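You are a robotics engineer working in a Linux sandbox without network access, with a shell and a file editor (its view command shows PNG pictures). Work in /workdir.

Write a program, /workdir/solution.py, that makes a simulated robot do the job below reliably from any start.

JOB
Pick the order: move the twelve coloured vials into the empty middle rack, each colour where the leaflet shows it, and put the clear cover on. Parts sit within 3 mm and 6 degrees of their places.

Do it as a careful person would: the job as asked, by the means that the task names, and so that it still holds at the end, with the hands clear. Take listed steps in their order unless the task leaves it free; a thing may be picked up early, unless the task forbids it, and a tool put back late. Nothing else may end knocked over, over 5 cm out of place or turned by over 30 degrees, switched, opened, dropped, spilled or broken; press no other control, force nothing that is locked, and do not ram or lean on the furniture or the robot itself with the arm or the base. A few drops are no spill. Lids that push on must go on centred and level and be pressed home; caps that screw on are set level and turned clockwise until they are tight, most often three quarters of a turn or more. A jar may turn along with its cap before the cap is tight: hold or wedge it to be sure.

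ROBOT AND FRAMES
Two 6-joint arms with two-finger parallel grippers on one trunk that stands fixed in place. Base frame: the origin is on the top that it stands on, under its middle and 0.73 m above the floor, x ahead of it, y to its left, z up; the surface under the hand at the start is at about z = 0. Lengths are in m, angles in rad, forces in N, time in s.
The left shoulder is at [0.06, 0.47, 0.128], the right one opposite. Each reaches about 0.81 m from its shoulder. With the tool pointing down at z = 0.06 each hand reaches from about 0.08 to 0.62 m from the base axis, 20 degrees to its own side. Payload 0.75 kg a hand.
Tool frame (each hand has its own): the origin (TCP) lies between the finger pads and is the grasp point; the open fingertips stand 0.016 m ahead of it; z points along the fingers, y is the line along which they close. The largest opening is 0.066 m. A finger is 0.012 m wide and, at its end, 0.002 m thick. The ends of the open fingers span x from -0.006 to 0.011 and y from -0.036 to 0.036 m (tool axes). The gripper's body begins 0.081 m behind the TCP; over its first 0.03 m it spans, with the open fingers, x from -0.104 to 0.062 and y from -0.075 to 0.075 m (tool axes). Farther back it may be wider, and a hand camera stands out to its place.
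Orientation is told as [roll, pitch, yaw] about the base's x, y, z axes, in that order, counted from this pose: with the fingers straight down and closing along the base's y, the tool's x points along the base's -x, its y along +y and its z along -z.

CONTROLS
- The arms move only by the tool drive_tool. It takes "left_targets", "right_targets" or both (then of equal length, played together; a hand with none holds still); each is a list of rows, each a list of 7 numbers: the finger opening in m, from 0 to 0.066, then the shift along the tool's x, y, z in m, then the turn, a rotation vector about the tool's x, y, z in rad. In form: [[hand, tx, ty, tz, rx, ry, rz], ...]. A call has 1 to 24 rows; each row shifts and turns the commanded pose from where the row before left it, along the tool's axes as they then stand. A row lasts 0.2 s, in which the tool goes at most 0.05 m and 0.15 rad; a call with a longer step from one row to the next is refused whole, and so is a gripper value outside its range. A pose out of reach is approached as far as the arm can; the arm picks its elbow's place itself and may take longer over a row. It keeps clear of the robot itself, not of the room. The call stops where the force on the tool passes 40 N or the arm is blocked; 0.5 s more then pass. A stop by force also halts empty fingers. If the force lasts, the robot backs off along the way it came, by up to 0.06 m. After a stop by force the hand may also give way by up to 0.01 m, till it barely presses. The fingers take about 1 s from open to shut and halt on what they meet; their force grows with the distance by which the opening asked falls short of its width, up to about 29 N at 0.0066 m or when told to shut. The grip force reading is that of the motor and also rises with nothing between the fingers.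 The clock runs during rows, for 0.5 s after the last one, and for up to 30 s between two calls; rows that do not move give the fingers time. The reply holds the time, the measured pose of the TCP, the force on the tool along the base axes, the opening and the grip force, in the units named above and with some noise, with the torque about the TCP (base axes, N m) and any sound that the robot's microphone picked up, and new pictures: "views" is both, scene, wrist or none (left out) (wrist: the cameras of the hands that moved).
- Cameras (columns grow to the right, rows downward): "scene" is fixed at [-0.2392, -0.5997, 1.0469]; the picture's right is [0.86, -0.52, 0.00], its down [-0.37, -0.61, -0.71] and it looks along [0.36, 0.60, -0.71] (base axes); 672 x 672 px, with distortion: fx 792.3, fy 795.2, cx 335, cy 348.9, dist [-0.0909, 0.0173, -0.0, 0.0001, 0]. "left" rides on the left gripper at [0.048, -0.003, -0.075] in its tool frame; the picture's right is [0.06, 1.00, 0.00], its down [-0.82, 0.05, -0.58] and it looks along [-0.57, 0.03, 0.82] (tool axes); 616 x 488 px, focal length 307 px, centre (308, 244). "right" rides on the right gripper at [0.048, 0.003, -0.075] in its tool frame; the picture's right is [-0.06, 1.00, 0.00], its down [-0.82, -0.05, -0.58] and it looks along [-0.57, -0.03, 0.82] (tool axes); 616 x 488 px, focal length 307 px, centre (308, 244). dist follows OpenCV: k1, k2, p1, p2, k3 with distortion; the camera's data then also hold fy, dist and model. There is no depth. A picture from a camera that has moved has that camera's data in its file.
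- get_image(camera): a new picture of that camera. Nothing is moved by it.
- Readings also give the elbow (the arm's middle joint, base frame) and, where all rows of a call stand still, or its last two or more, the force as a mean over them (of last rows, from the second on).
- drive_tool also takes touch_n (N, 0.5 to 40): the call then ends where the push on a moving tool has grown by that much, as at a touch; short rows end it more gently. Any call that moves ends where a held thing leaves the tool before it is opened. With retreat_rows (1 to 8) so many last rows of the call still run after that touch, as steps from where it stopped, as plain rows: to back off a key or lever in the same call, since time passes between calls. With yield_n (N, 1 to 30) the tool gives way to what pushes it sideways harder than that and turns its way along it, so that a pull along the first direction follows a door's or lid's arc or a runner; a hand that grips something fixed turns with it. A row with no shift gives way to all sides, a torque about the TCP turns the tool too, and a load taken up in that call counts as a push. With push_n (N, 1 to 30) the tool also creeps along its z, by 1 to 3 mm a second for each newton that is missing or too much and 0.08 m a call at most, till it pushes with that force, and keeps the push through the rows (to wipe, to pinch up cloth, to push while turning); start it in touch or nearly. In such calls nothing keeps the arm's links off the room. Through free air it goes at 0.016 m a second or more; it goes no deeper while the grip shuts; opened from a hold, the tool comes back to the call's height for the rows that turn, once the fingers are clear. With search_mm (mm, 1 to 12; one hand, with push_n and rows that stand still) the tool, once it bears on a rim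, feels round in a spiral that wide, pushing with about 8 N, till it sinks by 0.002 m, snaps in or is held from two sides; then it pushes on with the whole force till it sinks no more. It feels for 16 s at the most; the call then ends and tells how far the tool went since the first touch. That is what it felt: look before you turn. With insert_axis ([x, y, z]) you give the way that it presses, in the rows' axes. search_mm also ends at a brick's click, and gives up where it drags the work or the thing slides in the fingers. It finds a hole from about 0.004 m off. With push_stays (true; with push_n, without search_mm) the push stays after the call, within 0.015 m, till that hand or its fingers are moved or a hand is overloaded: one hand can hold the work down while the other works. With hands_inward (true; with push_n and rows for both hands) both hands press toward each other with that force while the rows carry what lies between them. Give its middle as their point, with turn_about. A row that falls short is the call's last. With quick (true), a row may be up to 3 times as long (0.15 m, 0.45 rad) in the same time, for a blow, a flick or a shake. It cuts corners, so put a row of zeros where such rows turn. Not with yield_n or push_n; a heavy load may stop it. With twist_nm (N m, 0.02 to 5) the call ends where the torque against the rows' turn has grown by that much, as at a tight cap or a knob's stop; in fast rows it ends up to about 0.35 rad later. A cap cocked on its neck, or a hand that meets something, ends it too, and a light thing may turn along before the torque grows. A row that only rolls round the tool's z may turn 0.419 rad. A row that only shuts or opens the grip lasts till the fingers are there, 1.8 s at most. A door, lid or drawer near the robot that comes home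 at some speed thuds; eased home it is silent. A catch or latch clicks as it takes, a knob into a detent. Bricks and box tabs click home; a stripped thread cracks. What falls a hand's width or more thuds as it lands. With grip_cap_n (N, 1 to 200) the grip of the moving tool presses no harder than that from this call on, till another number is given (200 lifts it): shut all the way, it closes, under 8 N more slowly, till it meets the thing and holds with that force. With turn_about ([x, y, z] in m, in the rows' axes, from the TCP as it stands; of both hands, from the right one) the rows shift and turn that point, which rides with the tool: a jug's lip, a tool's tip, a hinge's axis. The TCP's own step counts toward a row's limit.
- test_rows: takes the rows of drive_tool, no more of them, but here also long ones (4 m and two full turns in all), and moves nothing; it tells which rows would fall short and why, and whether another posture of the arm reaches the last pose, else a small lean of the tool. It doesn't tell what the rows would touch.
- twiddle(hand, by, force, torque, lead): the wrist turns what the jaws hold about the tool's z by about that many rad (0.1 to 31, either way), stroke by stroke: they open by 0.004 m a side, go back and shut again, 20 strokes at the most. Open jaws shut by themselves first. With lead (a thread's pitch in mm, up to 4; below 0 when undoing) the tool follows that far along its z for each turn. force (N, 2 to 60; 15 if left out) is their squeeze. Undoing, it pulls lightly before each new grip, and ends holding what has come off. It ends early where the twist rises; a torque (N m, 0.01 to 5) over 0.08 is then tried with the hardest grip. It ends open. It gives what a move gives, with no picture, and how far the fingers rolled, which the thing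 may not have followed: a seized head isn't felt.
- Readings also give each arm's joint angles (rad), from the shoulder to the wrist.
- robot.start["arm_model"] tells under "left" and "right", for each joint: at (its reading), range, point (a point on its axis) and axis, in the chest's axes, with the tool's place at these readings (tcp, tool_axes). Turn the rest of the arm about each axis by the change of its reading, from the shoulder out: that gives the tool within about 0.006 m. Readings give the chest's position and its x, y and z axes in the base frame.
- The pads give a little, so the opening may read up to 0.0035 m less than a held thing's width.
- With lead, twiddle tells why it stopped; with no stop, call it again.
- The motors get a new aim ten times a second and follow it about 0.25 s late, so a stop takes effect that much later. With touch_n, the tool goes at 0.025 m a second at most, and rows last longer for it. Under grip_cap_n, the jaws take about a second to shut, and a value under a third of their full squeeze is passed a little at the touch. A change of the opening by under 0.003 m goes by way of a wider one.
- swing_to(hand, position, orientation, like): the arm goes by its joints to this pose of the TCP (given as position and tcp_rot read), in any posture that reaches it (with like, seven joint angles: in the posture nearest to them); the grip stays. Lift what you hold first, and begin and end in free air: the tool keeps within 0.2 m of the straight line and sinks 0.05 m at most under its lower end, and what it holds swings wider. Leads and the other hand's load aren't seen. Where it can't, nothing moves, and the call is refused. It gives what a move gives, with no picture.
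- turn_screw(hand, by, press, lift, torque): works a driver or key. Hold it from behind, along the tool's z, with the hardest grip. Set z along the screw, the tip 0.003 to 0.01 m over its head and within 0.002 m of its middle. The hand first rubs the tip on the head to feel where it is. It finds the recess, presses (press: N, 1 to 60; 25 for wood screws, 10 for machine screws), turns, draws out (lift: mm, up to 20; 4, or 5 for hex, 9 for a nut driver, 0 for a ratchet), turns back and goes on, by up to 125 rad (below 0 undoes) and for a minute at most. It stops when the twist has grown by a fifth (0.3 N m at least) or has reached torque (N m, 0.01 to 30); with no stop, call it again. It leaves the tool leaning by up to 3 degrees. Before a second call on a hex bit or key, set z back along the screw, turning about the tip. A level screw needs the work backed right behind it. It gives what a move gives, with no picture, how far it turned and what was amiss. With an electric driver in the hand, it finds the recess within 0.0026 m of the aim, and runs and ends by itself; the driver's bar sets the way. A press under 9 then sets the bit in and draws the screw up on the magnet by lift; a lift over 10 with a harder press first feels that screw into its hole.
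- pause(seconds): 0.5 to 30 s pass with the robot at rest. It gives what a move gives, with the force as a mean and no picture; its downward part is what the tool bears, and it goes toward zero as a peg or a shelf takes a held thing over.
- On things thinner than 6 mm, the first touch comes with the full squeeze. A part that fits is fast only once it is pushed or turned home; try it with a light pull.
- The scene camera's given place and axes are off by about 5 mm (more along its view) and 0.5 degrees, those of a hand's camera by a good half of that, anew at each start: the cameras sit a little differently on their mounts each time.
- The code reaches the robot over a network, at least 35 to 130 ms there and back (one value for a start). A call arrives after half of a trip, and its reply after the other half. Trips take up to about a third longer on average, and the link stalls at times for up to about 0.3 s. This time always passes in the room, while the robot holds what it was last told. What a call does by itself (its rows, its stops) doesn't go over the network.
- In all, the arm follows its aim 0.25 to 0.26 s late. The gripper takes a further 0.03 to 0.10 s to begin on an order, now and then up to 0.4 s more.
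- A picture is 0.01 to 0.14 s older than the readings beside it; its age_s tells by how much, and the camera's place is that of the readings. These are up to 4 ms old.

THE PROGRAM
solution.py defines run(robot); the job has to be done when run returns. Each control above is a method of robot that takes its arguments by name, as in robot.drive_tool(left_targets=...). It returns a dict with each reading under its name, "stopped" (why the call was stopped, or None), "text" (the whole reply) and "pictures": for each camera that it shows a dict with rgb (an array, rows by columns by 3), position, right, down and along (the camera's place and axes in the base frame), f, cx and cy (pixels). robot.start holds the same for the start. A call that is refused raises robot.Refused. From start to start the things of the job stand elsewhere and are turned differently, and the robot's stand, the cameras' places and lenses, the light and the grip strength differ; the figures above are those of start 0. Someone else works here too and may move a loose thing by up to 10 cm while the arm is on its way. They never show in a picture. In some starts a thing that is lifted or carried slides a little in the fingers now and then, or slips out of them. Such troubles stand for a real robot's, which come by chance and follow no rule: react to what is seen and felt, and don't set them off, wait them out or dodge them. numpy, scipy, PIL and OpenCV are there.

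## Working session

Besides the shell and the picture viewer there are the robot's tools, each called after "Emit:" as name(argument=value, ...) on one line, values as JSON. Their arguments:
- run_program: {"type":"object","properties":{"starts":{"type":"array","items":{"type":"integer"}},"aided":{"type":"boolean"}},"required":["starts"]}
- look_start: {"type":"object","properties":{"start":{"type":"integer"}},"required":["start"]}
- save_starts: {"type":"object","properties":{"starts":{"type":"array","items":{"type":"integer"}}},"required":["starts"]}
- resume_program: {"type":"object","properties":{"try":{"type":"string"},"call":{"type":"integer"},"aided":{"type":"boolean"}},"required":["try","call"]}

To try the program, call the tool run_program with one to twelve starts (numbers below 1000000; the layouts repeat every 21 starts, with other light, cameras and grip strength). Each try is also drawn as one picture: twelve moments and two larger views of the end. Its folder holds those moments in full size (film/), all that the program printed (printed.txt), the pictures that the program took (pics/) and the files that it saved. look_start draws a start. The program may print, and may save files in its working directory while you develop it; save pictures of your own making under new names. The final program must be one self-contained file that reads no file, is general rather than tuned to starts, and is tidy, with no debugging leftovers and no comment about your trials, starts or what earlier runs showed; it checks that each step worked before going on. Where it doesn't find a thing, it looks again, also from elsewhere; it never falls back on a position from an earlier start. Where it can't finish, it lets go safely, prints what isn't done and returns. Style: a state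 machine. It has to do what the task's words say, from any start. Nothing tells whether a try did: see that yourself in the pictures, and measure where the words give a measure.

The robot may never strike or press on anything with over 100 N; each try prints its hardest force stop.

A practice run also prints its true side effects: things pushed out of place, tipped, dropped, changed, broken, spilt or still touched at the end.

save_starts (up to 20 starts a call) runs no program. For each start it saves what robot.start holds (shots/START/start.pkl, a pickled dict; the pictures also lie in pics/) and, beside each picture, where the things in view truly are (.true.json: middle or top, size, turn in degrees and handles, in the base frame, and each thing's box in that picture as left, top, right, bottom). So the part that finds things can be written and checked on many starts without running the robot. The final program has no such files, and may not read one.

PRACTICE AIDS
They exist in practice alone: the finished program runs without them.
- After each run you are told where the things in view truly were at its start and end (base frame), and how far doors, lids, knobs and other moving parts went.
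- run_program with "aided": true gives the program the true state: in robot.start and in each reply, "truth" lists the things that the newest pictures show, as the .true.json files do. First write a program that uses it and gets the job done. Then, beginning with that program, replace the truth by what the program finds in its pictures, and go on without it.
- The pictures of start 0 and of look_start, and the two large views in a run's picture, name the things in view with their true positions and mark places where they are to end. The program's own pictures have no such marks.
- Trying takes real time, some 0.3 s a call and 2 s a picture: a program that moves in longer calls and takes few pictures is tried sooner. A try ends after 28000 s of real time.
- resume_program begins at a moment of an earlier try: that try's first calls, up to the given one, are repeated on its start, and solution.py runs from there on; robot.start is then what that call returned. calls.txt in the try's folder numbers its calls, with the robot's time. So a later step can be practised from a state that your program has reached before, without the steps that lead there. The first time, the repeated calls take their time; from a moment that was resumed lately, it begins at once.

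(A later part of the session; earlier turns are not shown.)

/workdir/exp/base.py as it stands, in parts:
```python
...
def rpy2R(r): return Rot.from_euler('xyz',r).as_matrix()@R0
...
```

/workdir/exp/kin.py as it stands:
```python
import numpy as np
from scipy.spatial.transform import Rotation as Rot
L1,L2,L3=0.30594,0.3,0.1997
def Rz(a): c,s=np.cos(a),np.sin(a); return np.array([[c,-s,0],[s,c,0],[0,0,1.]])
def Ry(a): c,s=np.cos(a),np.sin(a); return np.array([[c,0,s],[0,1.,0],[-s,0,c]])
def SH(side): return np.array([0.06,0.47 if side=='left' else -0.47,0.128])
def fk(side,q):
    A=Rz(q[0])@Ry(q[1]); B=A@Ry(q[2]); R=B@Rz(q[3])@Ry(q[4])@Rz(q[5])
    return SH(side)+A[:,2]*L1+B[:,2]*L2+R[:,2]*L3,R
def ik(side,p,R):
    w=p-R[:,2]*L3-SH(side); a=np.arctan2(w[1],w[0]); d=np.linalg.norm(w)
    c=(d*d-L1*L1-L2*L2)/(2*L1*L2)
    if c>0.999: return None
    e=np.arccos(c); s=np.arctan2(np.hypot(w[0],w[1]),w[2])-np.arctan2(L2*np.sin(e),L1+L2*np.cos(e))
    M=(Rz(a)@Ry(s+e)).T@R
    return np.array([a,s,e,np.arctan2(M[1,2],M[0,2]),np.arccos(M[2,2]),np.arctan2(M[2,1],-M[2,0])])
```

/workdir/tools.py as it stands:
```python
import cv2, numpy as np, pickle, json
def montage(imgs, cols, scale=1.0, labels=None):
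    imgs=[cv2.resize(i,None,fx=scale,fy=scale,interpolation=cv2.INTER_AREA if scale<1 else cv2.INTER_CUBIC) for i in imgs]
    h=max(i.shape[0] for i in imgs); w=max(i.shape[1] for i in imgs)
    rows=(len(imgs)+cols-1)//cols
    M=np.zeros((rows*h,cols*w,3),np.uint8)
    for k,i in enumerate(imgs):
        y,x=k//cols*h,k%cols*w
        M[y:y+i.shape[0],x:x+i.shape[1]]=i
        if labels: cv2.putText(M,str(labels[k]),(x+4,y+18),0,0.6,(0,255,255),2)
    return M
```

```bash
cd /workdir; cat > tmp/lag.py <<'EOF'
import sys; sys.path.insert(0,'exp')
from base import *; from kin import *
np.set_printoptions(precision=1,suppress=True,linewidth=200)
d=pickle.load(open('runs/004_start3/log.pkl','rb'))
prev={}
for l in d['log'][:62]:
    s=l['side']; r=l['r']
    qc=ik(s,l['cp'],l['cR']); q=ik(s,np.array(r[s+'_position']),rpy2R(r[s+'_tcp_rot']))
    if s in prev and l['tag'].startswith('lag'): print(l['tag'],'dq',np.round((qc-prev[s])*1000).astype(int),'lag',(q-qc)*1000)
    prev[s]=qc
for st in (3,6,9):
  d=pickle.load(open(f'runs/004_start{st}/log.pkl','rb'))
  for side in('left','right'):
    X=[];prev=None
    for l in d['log']:
        s=l['side']; r=l['r']
        if s!=side: continue
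        qc=ik(s,l['cp'],l['cR']); q=ik(s,np.array(r[s+'_position']),rpy2R(r[s+'_tcp_rot']))
        if l['tag']=='cal': X.append(np.r_[qc-prev,q-qc])
        prev=qc
    X=np.array(X)*1000
    print(st,side,' | '.join('+%.1f(%.1f) -%.1f(%.1f)'%(X[X[:,j]>30,6+j].mean(),X[X[:,j]>30,6+j].std(),X[X[:,j]<-30,6+j].mean(),X[X[:,j]<-30,6+j].std()) for j in range(6)))
EOF
python3 tmp/lag.py
```

```text
lag0 dq [-401   76  296   34 -569  187] lag [  3.8 -21.3   6.1  -6.6  -1.   -4.6]
lag dq [ 3  4 -5  4  6 -4] lag [  0.5 -20.7  12.9  -5.2 -10.2  -0.5]
lag dq [ 3  4 -5  4  6 -4] lag [ -0.6 -15.   18.4  -0.7 -12.5  -4.6]
lag dq [ 3  4 -5  4  6 -4] lag [ -5.  -16.2  20.1  -3.7 -13.3  -0.4]
lag dq [ 3  4 -5  4  6 -4] lag [ -4.8 -21.4  22.5  -4.8 -11.5  -0.2]
lag dq [ 3  4 -2  4  2 -4] lag [  3.  -15.6  17.5  -8.  -12.1   5.2]
lag dq [ 3  4  5  4 -6 -4] lag [  1.2 -11.8   9.9  -8.8  -3.    6. ]
lag dq [ 3  4  5  4 -6 -4] lag [ -1.8 -10.1   3.   -2.9  -3.5  -1.6]
lag dq [-3 -4  5 -4 -6  4] lag [-5.2 -5.2 -1.8 -0.1 -1.3 -6.6]
lag dq [-3 -4  5 -4 -6  4] lag [ 1.3 -1.9  1.2 -5.4 -6.9  5.4]
lag dq [-3 -4  5 -4 -6  4] lag [ 0.1  1.8  1.9 -1.5 -8.7 -4.9]
lag dq [-3 -4  5 -4 -6  4] lag [-3.6  2.9  0.7  3.  -4.9 -9. ]
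lag dq [-3 -4  5 -4 -6  4] lag [-2.6 -1.8  1.6  2.6 -5.4 -8. ]
lag dq [-3 -4  5 -4 -6  4] lag [-1.6  2.4 -3.   0.7 -0.4 -7.3]
lag dq [-3 -4  5 -4 -6  4] lag [-0.7  5.6 -6.4  4.3  2.3 -6.4]
lag dq [-3 -4 -5 -4  6  4] lag [  0.5   4.8   0.4   2.9 -12.2  -4.6]
lag dq [-3 -4 -5 -4  6  4] lag [ -1.1   5.8   6.9   0.9 -15.1  -5.3]
lag dq [-3 -4 -5 -4  6  4] lag [  2.4   1.3  10.7  -0.5 -10.5   0.7]
lag dq [-3 -4 -5 -4  6  4] lag [ 2.   2.2 11.8  4.  -9.9 -4.8]
lag dq [-3 -4 -5 -4  6  4] lag [ 4.3  4.  11.6  3.  -9.7 -3.1]
lag dq [-3 -4 -5 -4  6  4] lag [ 1.1  3.2 11.4  4.  -8.7 -4.8]
lag dq [-3 -4 -5 -4  6  4] lag [ 1.6  1.8 13.3  3.6 -7.2 -6.3]
lag dq [ 3  4 -5  4  6 -4] lag [-2.5 -4.3 14.9 -2.8 -9.5  4.6]
lag dq [ 3  4 -5  4  6 -4] lag [-2.  -7.1 13.2 -6.7 -9.6  7.1]
lag dq [ 3  4  2  4 -2 -4] lag [-4.9 -8.4  9.2 -5.6 -7.1  0.3]
lag dq [ 3  4  5  4 -6 -4] lag [-2.6 -8.3  4.2 -7.7 -4.5  3.6]
lag dq [ 3  4  5  4 -6 -4] lag [ -5.6 -11.6  -1.9  -8.   -2.    2.3]
lag dq [ 3  4  5  4 -6 -4] lag [ -2.5 -14.4  -0.9  -6.3  -1.    1.8]
lag dq [ 3  4  5  4 -6 -4] lag [ -5.7 -13.7  -0.7  -1.4  -1.   -5.4]
lag0 dq [ -330   985 -1226    60   262  -328] lag [-4.9 -9.1 14.3  3.  -5.9 -2. ]
lag dq [ 3  4 -5  4  6 -4] lag [ -5.1 -10.5  15.6   0.6 -11.7   1.7]
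lag dq [ 3  4 -5  4  6 -4] lag [-5.  -4.1  6.9  2.9 -2.5  4.2]
lag dq [ 3  4 -5  4  6 -4] lag [-3.8 -5.4  9.2  2.4 -5.9  1. ]
lag dq [ 3  4 -5  4  6 -4] lag [ -2.6  -9.   14.5   0.8 -13.2   5.8]
lag dq [ 3  4 -2  4  2 -4] lag [-4.6 -1.4 -1.8  2.5  3.1 -0. ]
lag dq [ 3  4  5  4 -6 -4] lag [-2.9 -4.6 -6.8  0.8  4.6  3.2]
lag dq [ 3  4  5  4 -6 -4] lag [ -2.9  -2.5 -11.    0.1   8.4   5.9]
lag dq [-3 -4  5 -4 -6  4] lag [-0.1  1.7 -4.4  3.1  5.   0.4]
lag dq [-3 -4  5 -4 -6  4] lag [ 2.3  4.7 -7.7  4.   5.6 -3. ]
lag dq [-3 -4  5 -4 -6  4] lag [ 2.9  8.6 -8.3  3.9  6.8 -7.2]
lag dq [-3 -4  5 -4 -6  4] lag [ 4.6 11.1 -3.2  1.5 -2.4 -1.5]
lag dq [-3 -4  5 -4 -6  4] lag [ 1.1 14.5 -8.3  6.6  4.4 -5.3]
lag dq [-3 -4  5 -4 -6  4] lag [ 3.7 17.7 -5.7  3.1  1.1  0.9]
lag dq [-3 -4  5 -4 -6  4] lag [  1.7  21.8 -12.2   7.5   8.3  -4.2]
lag dq [-3 -4 -5 -4  6  4] lag [ 2.1 24.3 -5.2  6.6  4.1 -6.7]
lag dq [-3 -4 -5 -4  6  4] lag [ 1.5 20.3  1.6  5.  -5.  -8.7]
lag dq [-3 -4 -5 -4  6  4] lag [ 0.5 16.6  7.  10.1 -5.8 -2.6]
lag dq [-3 -4 -5 -4  6  4] lag [ 2.2 19.  13.   7.1 -7.6 -3.5]
lag dq [-3 -4 -5 -4  6  4] lag [ 2.6 20.3  6.7  7.4  0.2 -5.3]
lag dq [-3 -4 -5 -4  6  4] lag [ 1.6 19.5  5.8  9.3 -0.1 -8. ]
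lag dq [-3 -4 -5 -4  6  4] lag [ 4.2 21.9 -3.8  8.2  7.  -6.4]
lag dq [ 3  4 -5  4  6 -4] lag [ 0.4 18.2  0.7  2.2 -1.4  2.2]
lag dq [ 3  4 -5  4  6 -4] lag [-2.8 14.9  4.9  0.5 -5.8  1.8]
lag dq [ 3  4  2  4 -2 -4] lag [-2.4 10.4  5.4 -2.9 -6.9  6.2]
lag dq [ 3  4  5  4 -6 -4] lag [-5.   7.4 -2.6  6.1  4.9 -2.3]
lag dq [ 3  4  5  4 -6 -4] lag [-3.4  2.  -4.8  2.6  1.4  3.2]
lag dq [ 3  4  5  4 -6 -4] lag [-5.4 -0.6 -4.6  3.1  2.6  2.9]
lag dq [ 3  4  5  4 -6 -4] lag [ -3.1  -3.5 -11.3   2.    6.8  -0.1]
3 left +-2.3(3.8) -0.9(4.0) | +-4.9(5.8) -13.9(6.5) | +-4.7(10.1) -9.6(9.4) | +1.3(2.9) -5.6(5.0) | +-8.6(4.4) -3.2(6.7) | +-4.8(3.5) -0.9(6.4)
3 right +-2.8(3.8) -0.6(4.0) | +-6.2(3.8) -13.7(6.5) | +-7.3(6.1) -5.0(6.2) | +0.8(6.0) -3.6(4.3) | +-1.1(4.1) -3.8(5.6) | +-3.2(8.4) -0.8(6.2)
6 left +-2.5(3.3) --1.6(1.8) | +1.2(9.4) -17.9(8.3) | +-6.3(7.8) --10.8(14.1) | +-0.5(4.1) -2.9(3.5) | +2.3(8.8) -1.3(6.3) | +-5.3(4.3) -2.2(5.2)
6 right +-1.9(3.1) --1.3(2.3) | +-8.1(3.9) -14.4(6.5) | +-5.7(5.1) -10.1(4.3) | +-0.3(3.6) -1.4(4.3) | +-5.4(3.7) -6.3(5.5) | +-4.5(4.5) --1.4(2.6)
9 left +-2.3(2.2) --1.2(2.5) | +-4.0(3.3) -17.9(5.4) | +-5.7(4.1) -5.1(4.9) | +1.9(3.2) -7.5(6.8) | +-3.4(3.3) -3.1(4.1) | +-6.0(5.4) -2.0(3.0)
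9 right +-1.6(2.7) -0.3(3.2) | +-7.8(3.3) -13.2(7.9) | +-6.5(5.3) -7.0(6.0) | +-0.7(4.5) -2.0(4.4) | +-2.2(4.9) -4.1(5.3) | +-2.0(7.1) -0.3(3.7)
```

```bash
cd /workdir; cat >> exp/kin.py <<'EOF'
def jac(side,q):
    p,R=fk(side,q); J=np.zeros((6,6))
    for j in range(6):
        d=np.zeros(6); d[j]=1e-6; p2,R2=fk(side,q+d)
        J[:3,j]=(p2-p)/1e-6; J[3:,j]=Rot.from_matrix(R2@R.T).as_rotvec()/1e-6
    return J
EOF
cat > tmp/lag.py <<'EOF'
import sys; sys.path.insert(0,'exp')
from base import *; from kin import *
np.set_printoptions(precision=2,suppress=True,linewidth=200)
d=pickle.load(open('runs/004_start3/log.pkl','rb'))
prev={}
for l in d['log'][2:14]+d['log'][32:56]:
    s=l['side']; r=l['r']
    qc=ik(s,l['cp'],l['cR']); q=ik(s,np.array(r[s+'_position']),rpy2R(r[s+'_tcp_rot']))
    tau=jac(s,q).T@np.r_[r[s+'_wrist_force'],r[s+'_torque']]
    j=np.array(r[s+'_joint angles'])[[0,1,3,4,5,6]]*[-1,1,1,-1,1,-1]+[0,.1974,-.1974,0,0,0]
    print('lag',np.round((q-qc)*1000).astype(int),'tau',tau,'ikerr',np.round((q-j)*1000).astype(int))
EOF
python3 tmp/lag.py
```

```text
lag [  4 -21   6  -7  -1  -5] tau [-0.02 -0.58 -1.12 -0.06 -0.2  -0.02] ikerr [ 0 -1  2 -1 -2  0]
lag [  1 -21  13  -5 -10  -1] tau [-0.07 -0.36 -0.1  -0.16  0.32 -0.05] ikerr [ 0 -1  1  0 -1 -2]
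lag [ -1 -15  18  -1 -12  -5] tau [ 0.54  0.31  1.72  0.28  0.73 -0.03] ikerr [ 0 -1  1  0 -1  1]
lag [ -5 -16  20  -4 -13   0] tau [-0.06  0.27  1.65 -0.14  0.66 -0.04] ikerr [-1 -1  2  1  0 -1]
lag [ -5 -21  22  -5 -12   0] tau [-0.18  0.56  2.08 -0.31  0.76 -0.02] ikerr [-2 -3  2  1 -2 -3]
lag [  3 -16  17  -8 -12   5] tau [-0.16  0.56  2.21 -0.23  0.91 -0.02] ikerr [ 1 -2  2  0 -2 -2]
lag [  1 -12  10  -9  -3   6] tau [-0.02  0.27  1.45 -0.15  1.   -0.04] ikerr [ 0 -2  2  2 -1 -3]
lag [ -2 -10   3  -3  -4  -2] tau [ 0.13 -0.17 -0.02  0.    0.32 -0.04] ikerr [-1  0  0  0 -1 -3]
lag [-5 -5 -2  0 -1 -7] tau [ 0.11 -0.57 -0.84  0.17 -0.04  0.01] ikerr [ 0  0  1  1 -1 -1]
lag [ 1 -2  1 -5 -7  5] tau [-0.   -0.67 -2.13  0.13 -0.75  0.03] ikerr [ 0 -1  2  1 -2 -2]
lag [ 0  2  2 -2 -9 -5] tau [ 0.03 -0.05 -1.45  0.07 -0.7   0.  ] ikerr [ 0 -1  3  1 -3 -3]
lag [-4  3  1  3 -5 -9] tau [-0.11 -0.18 -1.91 -0.01 -0.93 -0.01] ikerr [ 0 -1  2  1  0 -3]
lag [ -5 -11  16   1 -12   2] tau [-0.21 -0.18  0.76 -0.16  0.75  0.03] ikerr [ 0 -2  2  0 -2  0]
lag [-5 -4  7  3 -3  4] tau [-0.01  1.22  3.21 -0.23  2.2  -0.03] ikerr [-1 -3  4  1 -1 -2]
lag [-4 -5  9  2 -6  1] tau [ 0.4   1.82  3.58 -0.13  2.25 -0.03] ikerr [ 0 -3  6  0 -3  0]
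lag [ -3  -9  15   1 -13   6] tau [ 0.22  0.9   2.12 -0.1   1.35 -0.01] ikerr [ 0 -3  6  0 -4  0]
lag [-5 -1 -2  2  3  0] tau [ 0.19  1.56  3.39 -0.15  2.22  0.05] ikerr [ 1 -3  3 -1 -1 -1]
lag [-3 -5 -7  1  5  3] tau [ 0.04 -1.67 -1.45  0.09 -0.39 -0.03] ikerr [ 1 -3  3  1 -1 -2]
lag [ -3  -2 -11   0   8   6] tau [-0.33 -0.89 -0.24 -0.15  0.35  0.01] ikerr [ 0 -2  3  0 -2 -1]
lag [ 0  2 -4  3  5  0] tau [ 0.11 -1.42 -2.12  0.22 -1.12 -0.02] ikerr [ 0 -2  3  1  0  0]
lag [ 2  5 -8  4  6 -3] tau [-0.03 -0.65 -1.49  0.16 -0.92 -0.01] ikerr [-1 -2  3  1 -1 -2]
lag [ 3  9 -8  4  7 -7] tau [ 0.05 -1.24 -2.22  0.2  -1.29 -0.01] ikerr [ 1 -2  3  0 -2 -2]
lag [ 5 11 -3  2 -2 -1] tau [-0.49 -1.09 -2.8   0.03 -1.9  -0.03] ikerr [ 2 -3  4 -1 -3 -1]
lag [ 1 14 -8  7  4 -5] tau [-0.58 -1.07 -2.73 -0.04 -1.83 -0.03] ikerr [ 0 -3  5  0 -3  0]
lag [ 4 18 -6  3  1  1] tau [-0.09 -0.8  -2.88  0.18 -2.07 -0.01] ikerr [ 0 -3  3 -1 -1 -1]
lag [  2  22 -12   8   8  -4] tau [-0.3   0.31 -1.35  0.02 -1.38  0.05] ikerr [ 0 -3  2  1 -1 -1]
lag [ 2 24 -5  7  4 -7] tau [-0.34  0.55 -1.72 -0.02 -1.76  0.01] ikerr [ 0 -2  4  1 -3 -1]
lag [ 2 20  2  5 -5 -9] tau [ 0.21  0.57 -1.65  0.1  -1.9   0.01] ikerr [-1 -1  3  0  0 -2]
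lag [ 1 17  7 10 -6 -3] tau [-0.37  0.16 -2.58  0.03 -2.29  0.04] ikerr [ 0 -2  1  1  0 -1]
lag [ 2 19 13  7 -8 -3] tau [-0.7   2.19  0.96 -0.22 -0.35  0.04] ikerr [ 0 -3  3  0 -2 -3]
lag [ 3 20  7  7  0 -5] tau [0.05 2.04 1.54 0.02 0.27 0.01] ikerr [ 1 -1  2  0  0 -2]
lag [ 2 20  6  9  0 -8] tau [-0.28  0.68 -1.49 -0.06 -1.59 -0.  ] ikerr [ 1 -3  2 -1 -1 -2]
lag [ 4 22 -4  8  7 -6] tau [-0.19  1.58  1.09 -0.06  0.1   0.01] ikerr [ 1 -4  3  1 -1 -2]
lag [ 0 18  1  2 -1  2] tau [-0.4   0.15 -2.29 -0.09 -2.06 -0.03] ikerr [ 0 -2  2 -1 -1  0]
lag [-3 15  5  1 -6  2] tau [ 0.15  0.94 -0.14 -0.03 -0.71  0.03] ikerr [-1 -2  1  1 -1 -2]
lag [-2 10  5 -3 -7  6] tau [-0.4  -0.29 -2.05 -0.18 -1.62 -0.  ] ikerr [ 1 -2  3 -1 -2 -2]
```

```bash
cd /workdir; python3 -c "
from tools import *
import glob
fs=sorted(glob.glob('runs/004_start6/pics/*_left.png'))[1:13]
cv2.imwrite('tmp/a.png',montage([cv2.imread(f) for f in fs],4,0.8,[f[-12:-4] for f in fs]))
"
```

```text
(no output)
```

View /workdir/tmp/a.png

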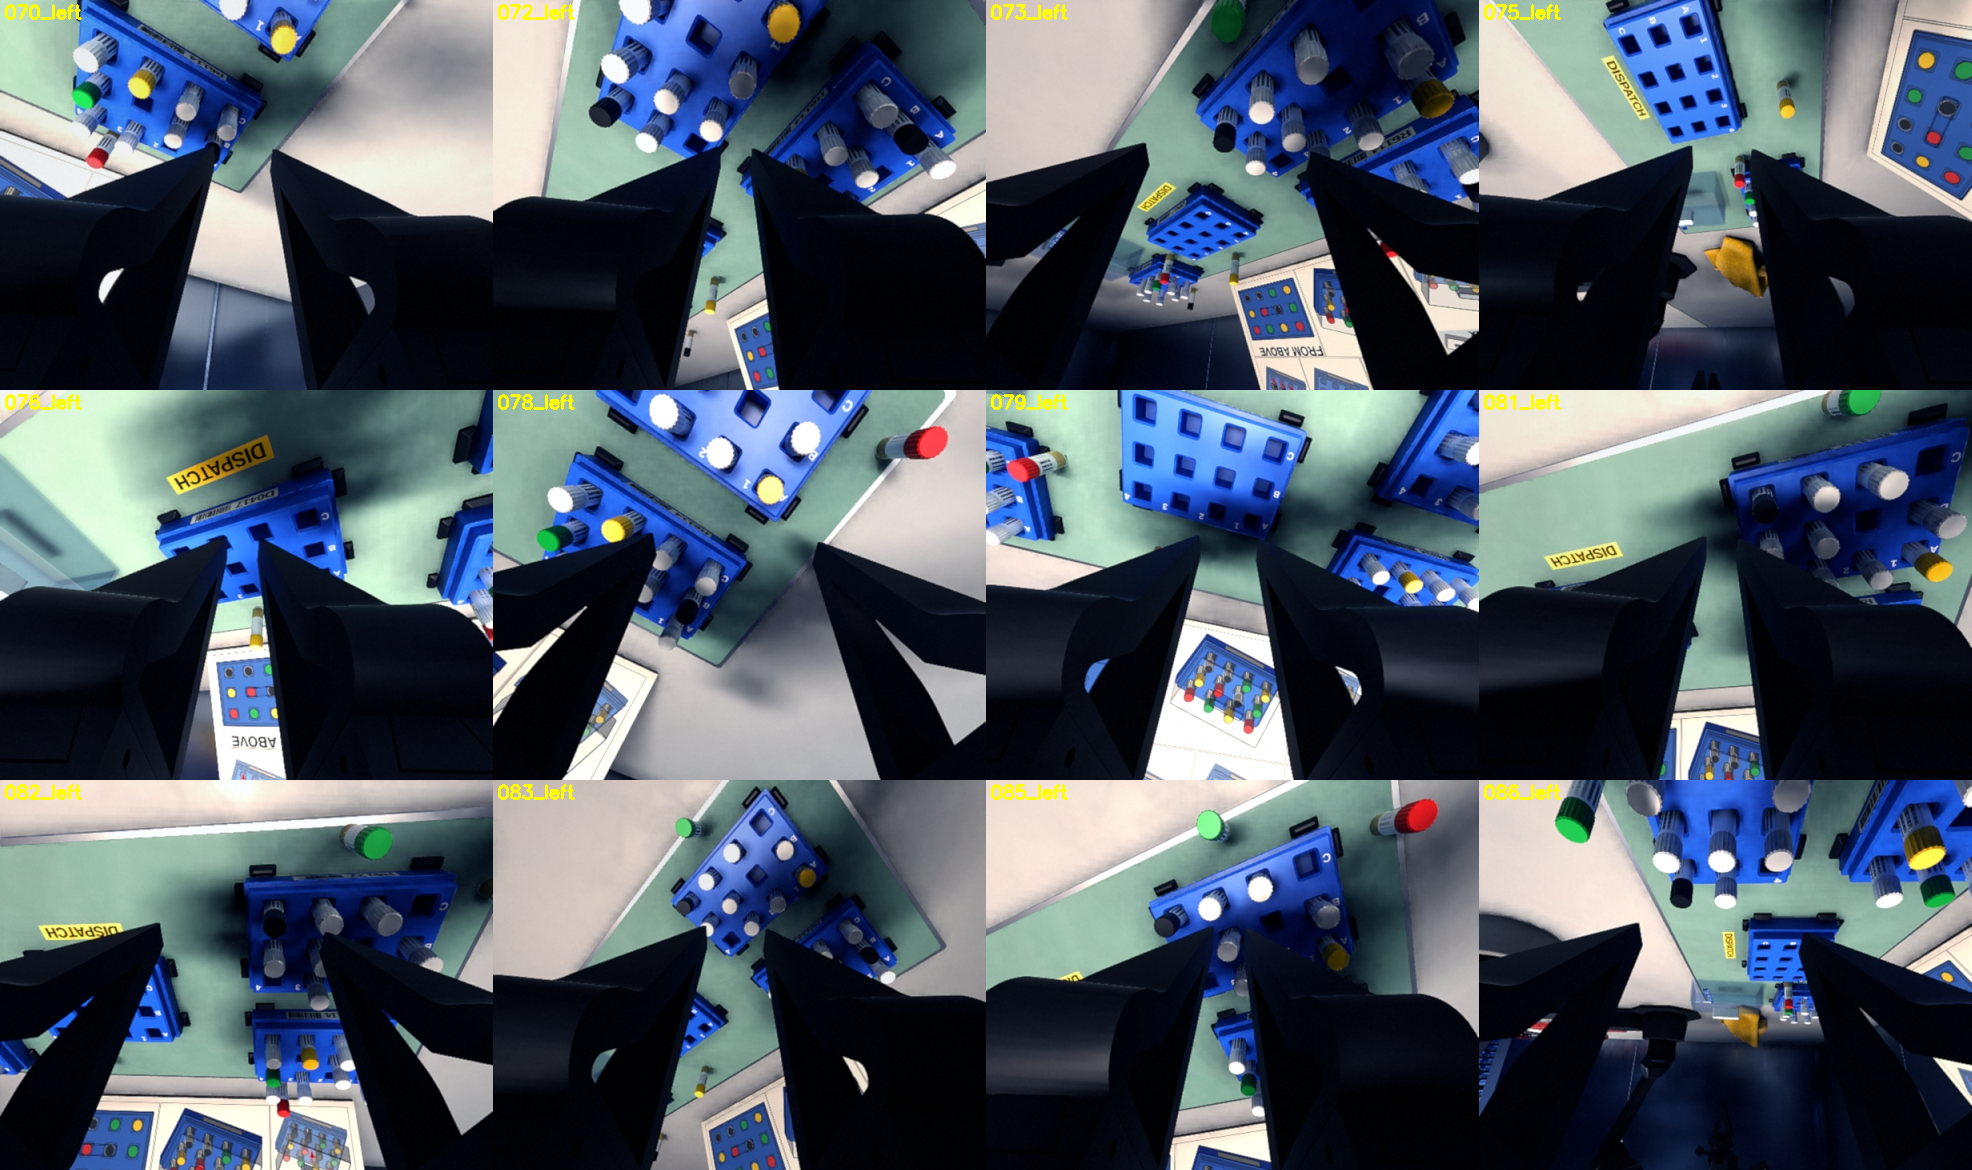

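```bash
cd /workdir; cat > tmp/rect.py <<'EOF'
import cv2,numpy as np
img=cv2.imread('runs/003_start0/pics/057_right.png')
z=np.array([[218,236],[413,232],[609,229],[806,225],[226,410],[404,407],[582,404],[759,401],[238,555],[398,552]],float)
uv=(z+0.5)/2.7-0.5+[200,10]
W=[[x,y,0.033] for x in(-0.027,0,0.027) for y in (-.045,-.015,.015,.045)][:10]
K=np.array([[306.7,0,308],[0,306.7,244],[0,0,1]])
ok,rv,tv=cv2.solvePnP(np.array(W),uv,K,None)
R=cv2.Rodrigues(rv)[0]; print(-R.T@tv.ravel()+[0.29,0.09,0],R)
print(cv2.projectPoints(np.array(W),rv,tv,K,None)[0][:,0]-uv)
import json; print(open('runs/003_start0/pics/057_right.json').read())
xs,ys=np.meshgrid(np.arange(-700,500)*1e-4,np.arange(-800,800)*1e-4,indexing='ij')
P=np.stack([xs,ys,xs*0+0.033],-1)@R.T+tv.ravel(); u=P[...,:2]/P[...,2:]*306.7+[308,244]
o=cv2.remap(img,u.astype(np.float32),None,cv2.INTER_CUBIC)
for k in range(0,1600,100): cv2.line(o,(k,0),(k,20),(0,255,255)); cv2.putText(o,str(k//10-80),(k,35),0,0.5,(0,255,255))
for k in range(0,1200,100): cv2.line(o,(0,k),(20,k),(0,255,255)); cv2.putText(o,str(k//10-70),(22,k),0,0.5,(0,255,255))
cv2.imwrite('tmp/a.png',o)
EOF
python3 tmp/rect.py
```

```text
[0.25130532 0.05707795 0.1740341 ] [[ 0.01840531  0.99982637 -0.00290999]
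 [ 0.86217775 -0.01439753  0.50640127]
 [ 0.50627144 -0.0118294  -0.86229304]]
[[ 0.06876168 -0.01659992]
 [ 0.02326015  0.01491079]
 [ 0.01086812 -0.33205445]
 [ 0.03497837 -0.31682305]
 [ 0.84409431  0.25946638]
 [ 0.10662342  0.22408958]
 [-0.30185299  0.18292667]
 [-0.00846769  0.13593372]
 [-0.52134573 -0.13792883]
 [-0.34663983  0.05034079]]
{"position": [0.2423, 0.0688, 0.1698], "right": [0.0593, 0.9982, 0.0041], "down": [0.8154, -0.0509, 0.5767], "along": [0.5758, -0.0308, -0.817], "f": 306.7, "cx": 308.0, "cy": 244.0, "age_s": 0.047}
```

View /workdir/tmp/a.png

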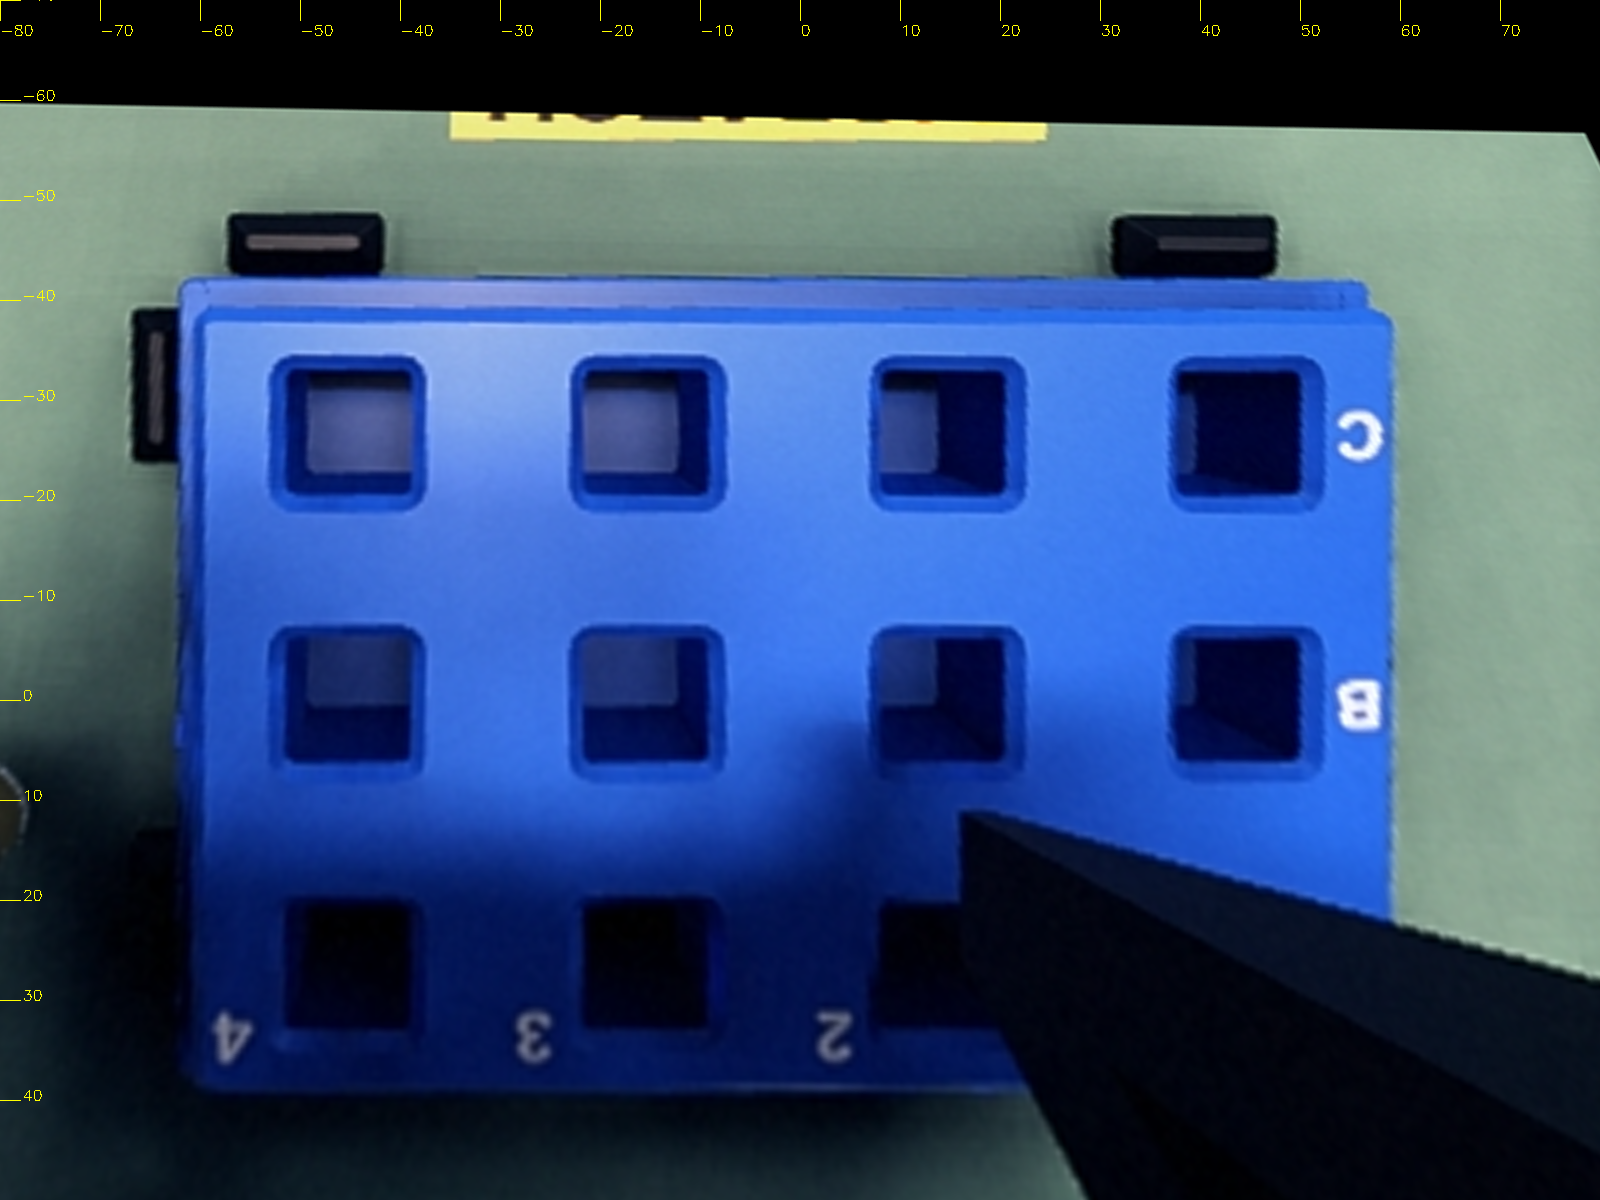

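```bash
cd /workdir; python3 -c "
from tools import *
P='runs/004_start6/pics/'
g=lambda i:(255*np.clip(i/110.,0,1)**0.6).astype(np.uint8)
ims=[g(cv2.imread(P+x+'_left.png'))[150:,200:] for x in ['078','070','076']]+[g(cv2.imread('runs/003_start0/pics/080_right.png'))[150:,200:]]
cv2.imwrite('tmp/a.png',montage(ims,2,2))
"
```

```text
(no output)
```

View /workdir/tmp/a.png

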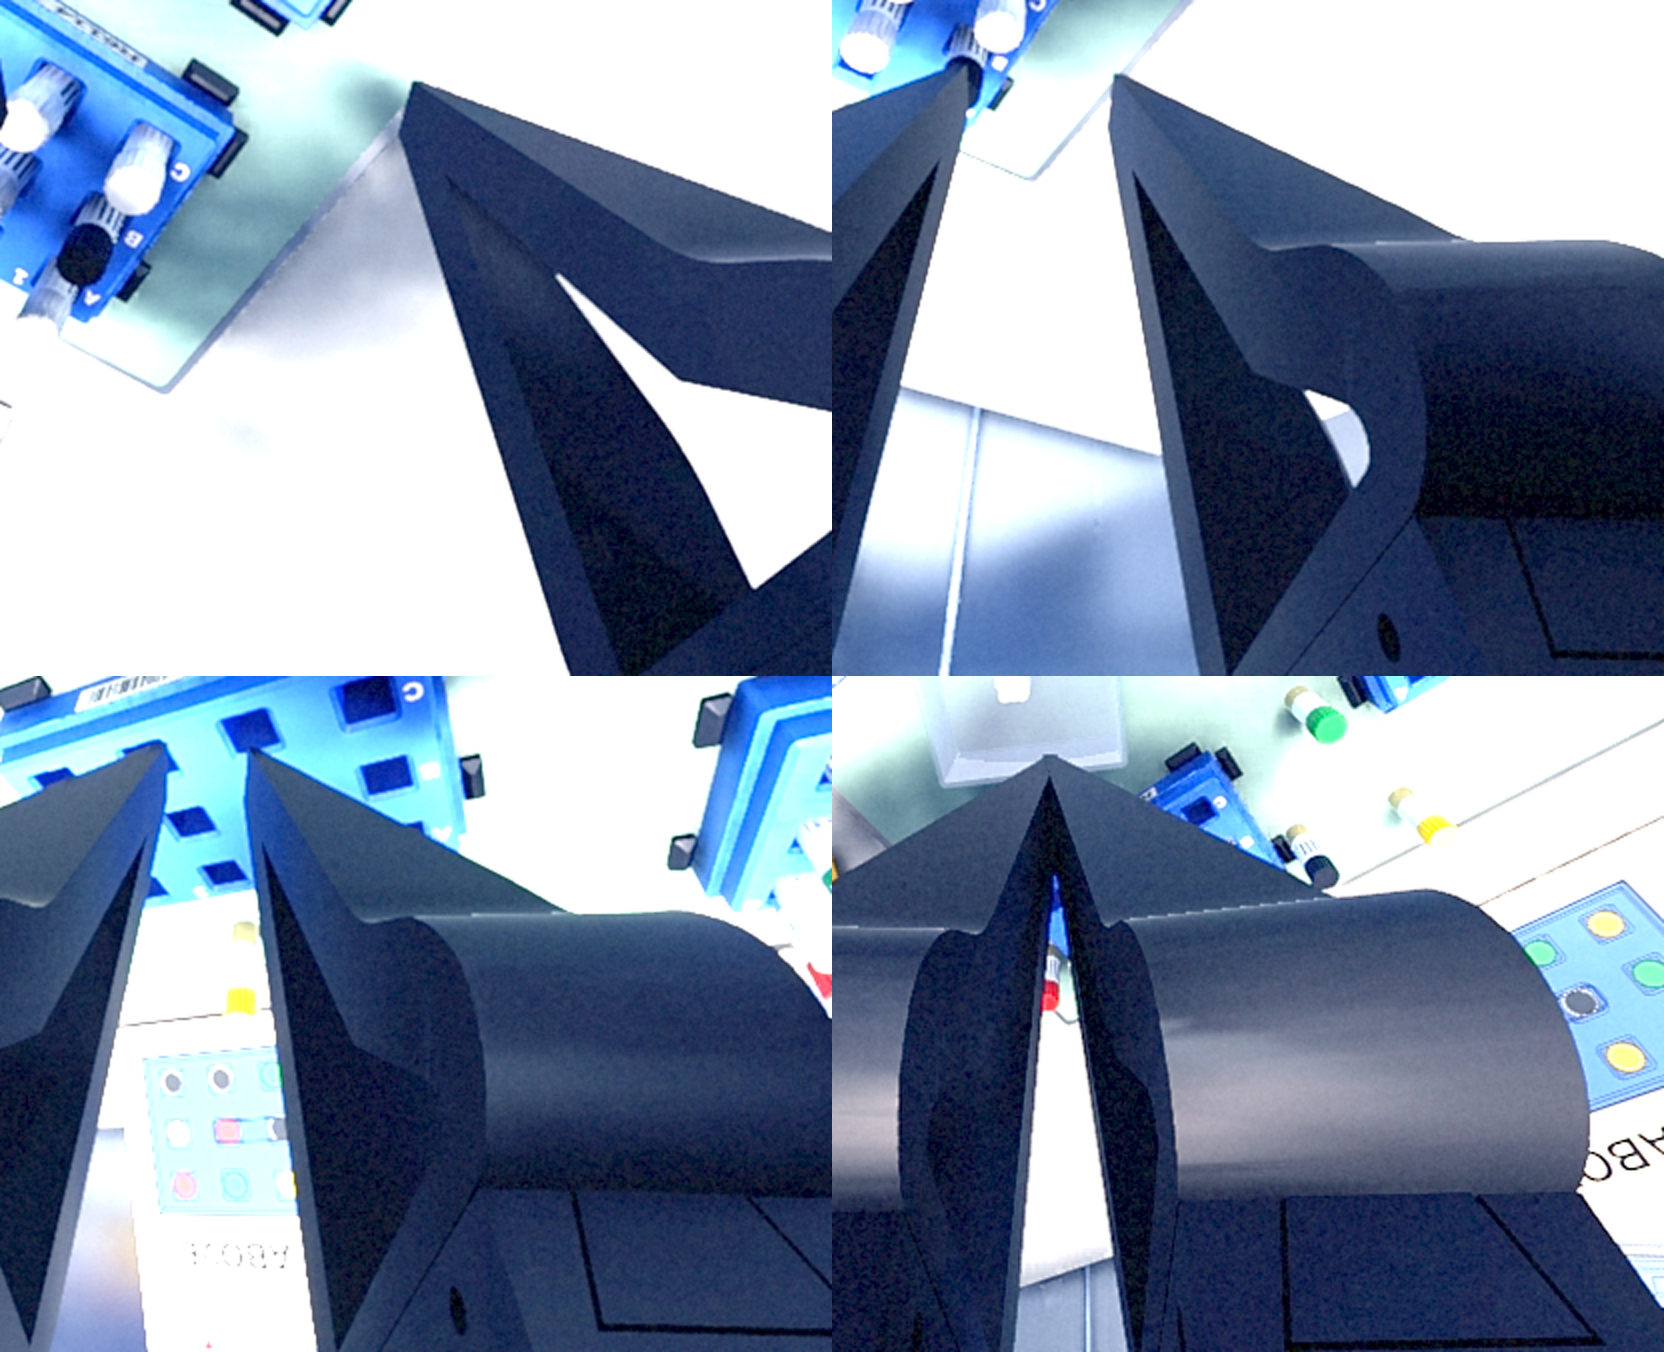

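```bash
cd /workdir; cat > tmp/fingerfit.py <<'EOF'
import sys; sys.path.insert(0,'exp')
from base import *
import cv2
from scipy.optimize import least_squares
np.set_printoptions(precision=2,suppress=True,linewidth=200)
def mount(r,side):
    p=np.array(r[side+'_position']); R=rpy2R(r[side+'_tcp_rot']); c=r['pictures'][side]
    C=np.stack([c['right'],c['down'],c['along']],1); return R.T@(c['position']-p),R.T@C
data=[];M={}
for st in (3,6,9):
    d=pickle.load(open(f'runs/004_start{st}/log.pkl','rb'))
    for side in('left','right'):
        ls=[l['r'] for l in d['log'] if l['tag']=='cal' and l['side']==side]
        m=[mount(r,side) for r in ls]; M[side]=(np.mean([a for a,b in m],0),Rot.from_matrix([b for a,b in m]).mean().as_matrix())
        print(side,M[side][0]*1000,M[side][1].ravel()*1000,ls[0]['pictures'][side]['f'])
        for op in(0.066,0.024,0.013):
            rs=[r for r in ls if abs(r[side+'_opening']-op)<0.002]
            im=np.sort([r['pictures'][side]['rgb'].max(2) for r in rs],0)[-2]
            data.append(((st,side),np.median([r[side+'_opening'] for r in rs]),im))
for st in range(40):
    if st in (3,6,9): continue
    r=pickle.load(open(f'shots/{st}/start.pkl','rb'))
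    for side in('left','right'): data.append(((st,side),r[side+'_opening'],r['pictures'][side]['rgb'].max(2)))
keys=sorted({k for k,_,_ in data})
# model: tip edge x0..x1 at z=.016, inner far edge, outer near edge
def lines(g,op,s):
    y=s*(op/2+g[0]); A=np.array([g[1],y,0.016+g[8]]); Bp=np.array([g[2],y,0.016+g[8]])
    return [(A,Bp),(Bp,Bp+[g[3],s*g[4],-0.045]),(A+[0,s*g[5],0],A+[g[6],s*(g[5]+g[7]),-0.03])]
def proj(P,side,m):
    t,C=M[side]; X=(P-t-m[:3])@(C@Rot.from_rotvec(m[3:]).as_matrix()); return X[...,:2]/X[...,2:]*306.7+[307.5,243.5]
g=np.array([0,0.005,-0.005,-0.02,0.003,0.002,0.008,0.016,0]); ms={k:np.zeros(6) for k in keys}
def measure(im,a,b,s,li,reach):
    t=np.linspace(0.2,0.8,3) if li==0 else np.linspace(0.12,0.95,10)
    dv=(b-a)/np.linalg.norm(b-a); n=np.array([-dv[1],dv[0]])*s*(1 if li<2 else -1)
    P=a+t[:,None]*(b-a); k=np.arange(-reach,reach+1)
    G=P[:,None,None]+k[None,:,None,None]*n+np.arange(-2,3)[None,None,:,None]*dv
    v=cv2.remap(im.astype(np.float32),G.reshape(len(t),-1,2).astype(np.float32),None,cv2.INTER_LINEAR,borderMode=cv2.BORDER_REPLICATE).reshape(len(t),len(k),5).mean(2)
    dd=v[:,2:]-v[:,:-2]; lg=np.log(v[:,2:]+10)-np.log(v[:,:-2]+10); out=[]
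    for i in range(len(t)):
        j=(lg[i]*(v[i,:-2]<90))[2:-2].argmax()+2; j+=dd[i,j-1:j+2].argmax()-1
        if lg[i,j]<0.5 or dd[i,j]<35 or not(5<P[i,0]<610 and P[i,1]<480): continue
        y0,y1,y2=dd[i,j-1:j+2]; out.append(P[i]+n*(k[j+1]+np.clip(0.5*(y0-y2)/(y0-2*y1+y2-1e-9),-1,1)))
    return np.array(out).reshape(-1,2)
for it,reach in enumerate([30,20,10,5,4]):
    obs=[]
    for k,op,im in data:
        for s in(-1,1):
            for li,(A,B) in enumerate(lines(g,op,s)):
                if li==0 and it<2: continue
                obs.append((k,op,s,li,measure(im,proj(A,k[1],ms[k]),proj(B,k[1],ms[k]),s,li,reach)))
    def res1(g,k,m,ob):
        o=[]
        for _,op,s,li,pts in ob:
            a,b=proj(np.array(lines(g,op,s)[li]),k[1],m); dv=(b-a)/np.linalg.norm(b-a); o.append((pts-a)@[-dv[1],dv[0]])
        return np.concatenate(o)
    by={k:[o for o in obs if o[0]==k] for k in keys}
    pr=np.array([.003]*3+[.005]*3)
    for gn in range(5):
        H=np.zeros((9+6*len(keys),)*2); b=np.zeros(len(H)); allr=[]
        for i,k in enumerate(keys):
            r=res1(g,k,ms[k],by[k]); allr.append(r)
            J=np.stack([(res1(g+1e-6*e,k,ms[k],by[k])-r)/1e-6 for e in np.eye(9)]+[(res1(g,k,ms[k]+1e-6*e,by[k])-r)/1e-6 for e in np.eye(6)],1)
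            w=1/(1+(r/(reach/5))**2)/0.5**2; ix=np.r_[:9,9+6*i:15+6*i]
            H[np.ix_(ix,ix)]+=J.T*w@J; b[ix]-=J.T@(w*r)
            H[ix[9:],ix[9:]]+=1/pr**2; b[ix[9:]]-=ms[k]/pr**2
        H[range(9),range(9)]+=1/0.003**2; H[8,8]+=1e10
        x=np.linalg.solve(H,b); g=g+x[:9]
        for i,k in enumerate(keys): ms[k]=ms[k]+x[9+6*i:15+6*i]
    print(it,g*1000,np.median(np.abs(np.concatenate(allr))),len(np.concatenate(allr)))
A=np.array(list(ms.values()))*1000; print(A.mean(0),A.std(0),np.abs(A).max(0))
for k in keys:
    if k[0] in(3,6,9): print(k,ms[k]*1000)
pickle.dump(ms,open('tmp/mounts.pkl','wb'))
EOF
python3 tmp/fingerfit.py
```

```text
left [ 47.6   -2.92 -75.45] [  59.61 -817.2  -573.26  998.22   49.09   33.81    0.51 -574.25  818.68] 306.7
right [ 47.02   2.87 -75.53] [ -60.34 -817.16 -573.25  998.18  -49.89  -33.95   -0.86 -574.25  818.68] 306.7
left [ 47.58  -2.73 -75.47] [  59.51 -816.54 -574.21  998.23   48.73   34.15    0.1  -575.22  818.  ] 306.7
right [ 47.81   2.44 -75.66] [ -59.95 -816.82 -573.77  998.2   -48.86  -34.74    0.34 -574.82  818.28] 306.7
left [ 47.5   -2.76 -75.5 ] [  61.6  -816.24 -574.43  998.1    50.55   35.2     0.3  -575.5   817.8 ] 306.7
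right [ 48.06   2.86 -75.82] [ -58.01 -817.11 -573.56  998.32  -47.43  -33.41    0.1  -574.53  818.48] 306.7
0 [  0.06   8.06  -1.72 -16.48   4.56   2.19   6.18  12.64  -0.  ] 0.08548805540964147 3585
1 [  0.04   8.15  -1.71 -16.42   4.57   1.89   6.07  12.96  -0.  ] 0.06116191173105184 3608
2 [ -0.02   8.19  -1.62 -16.6    4.66   1.92   6.07  12.95  -0.  ] 0.064674478229921 4139
3 [ -0.02   8.18  -1.63 -16.56   4.64   1.96   6.09  12.86  -0.  ] 0.06116445226644246 4127
4 [ -0.01   8.17  -1.63 -16.53   4.63   1.97   6.1   12.84  -0.  ] 0.0610381422400468 4125
[-0.   -0.21  0.13 -0.12 -0.68  1.84] [2.45 1.6  3.28 2.12 4.   4.44] [ 5.54  4.44 13.37  5.14 10.37 28.7 ]
(3, 'left') [ 4.01 -2.3   1.58  3.24 -0.69 -4.7 ]
(3, 'right') [ 2.25 -1.72 -6.15  2.95 -5.04  2.79]
(6, 'left') [ 2.02  1.69  0.45 -2.45 -2.86  3.44]
(6, 'right') [ 1.17 -0.77 -0.83  0.59 -4.38  7.58]
(9, 'left') [-1.47  0.79 -1.59 -0.48  3.54  7.33]
(9, 'right') [ 2.78  0.42  0.32 -2.97  1.41  7.44]
```

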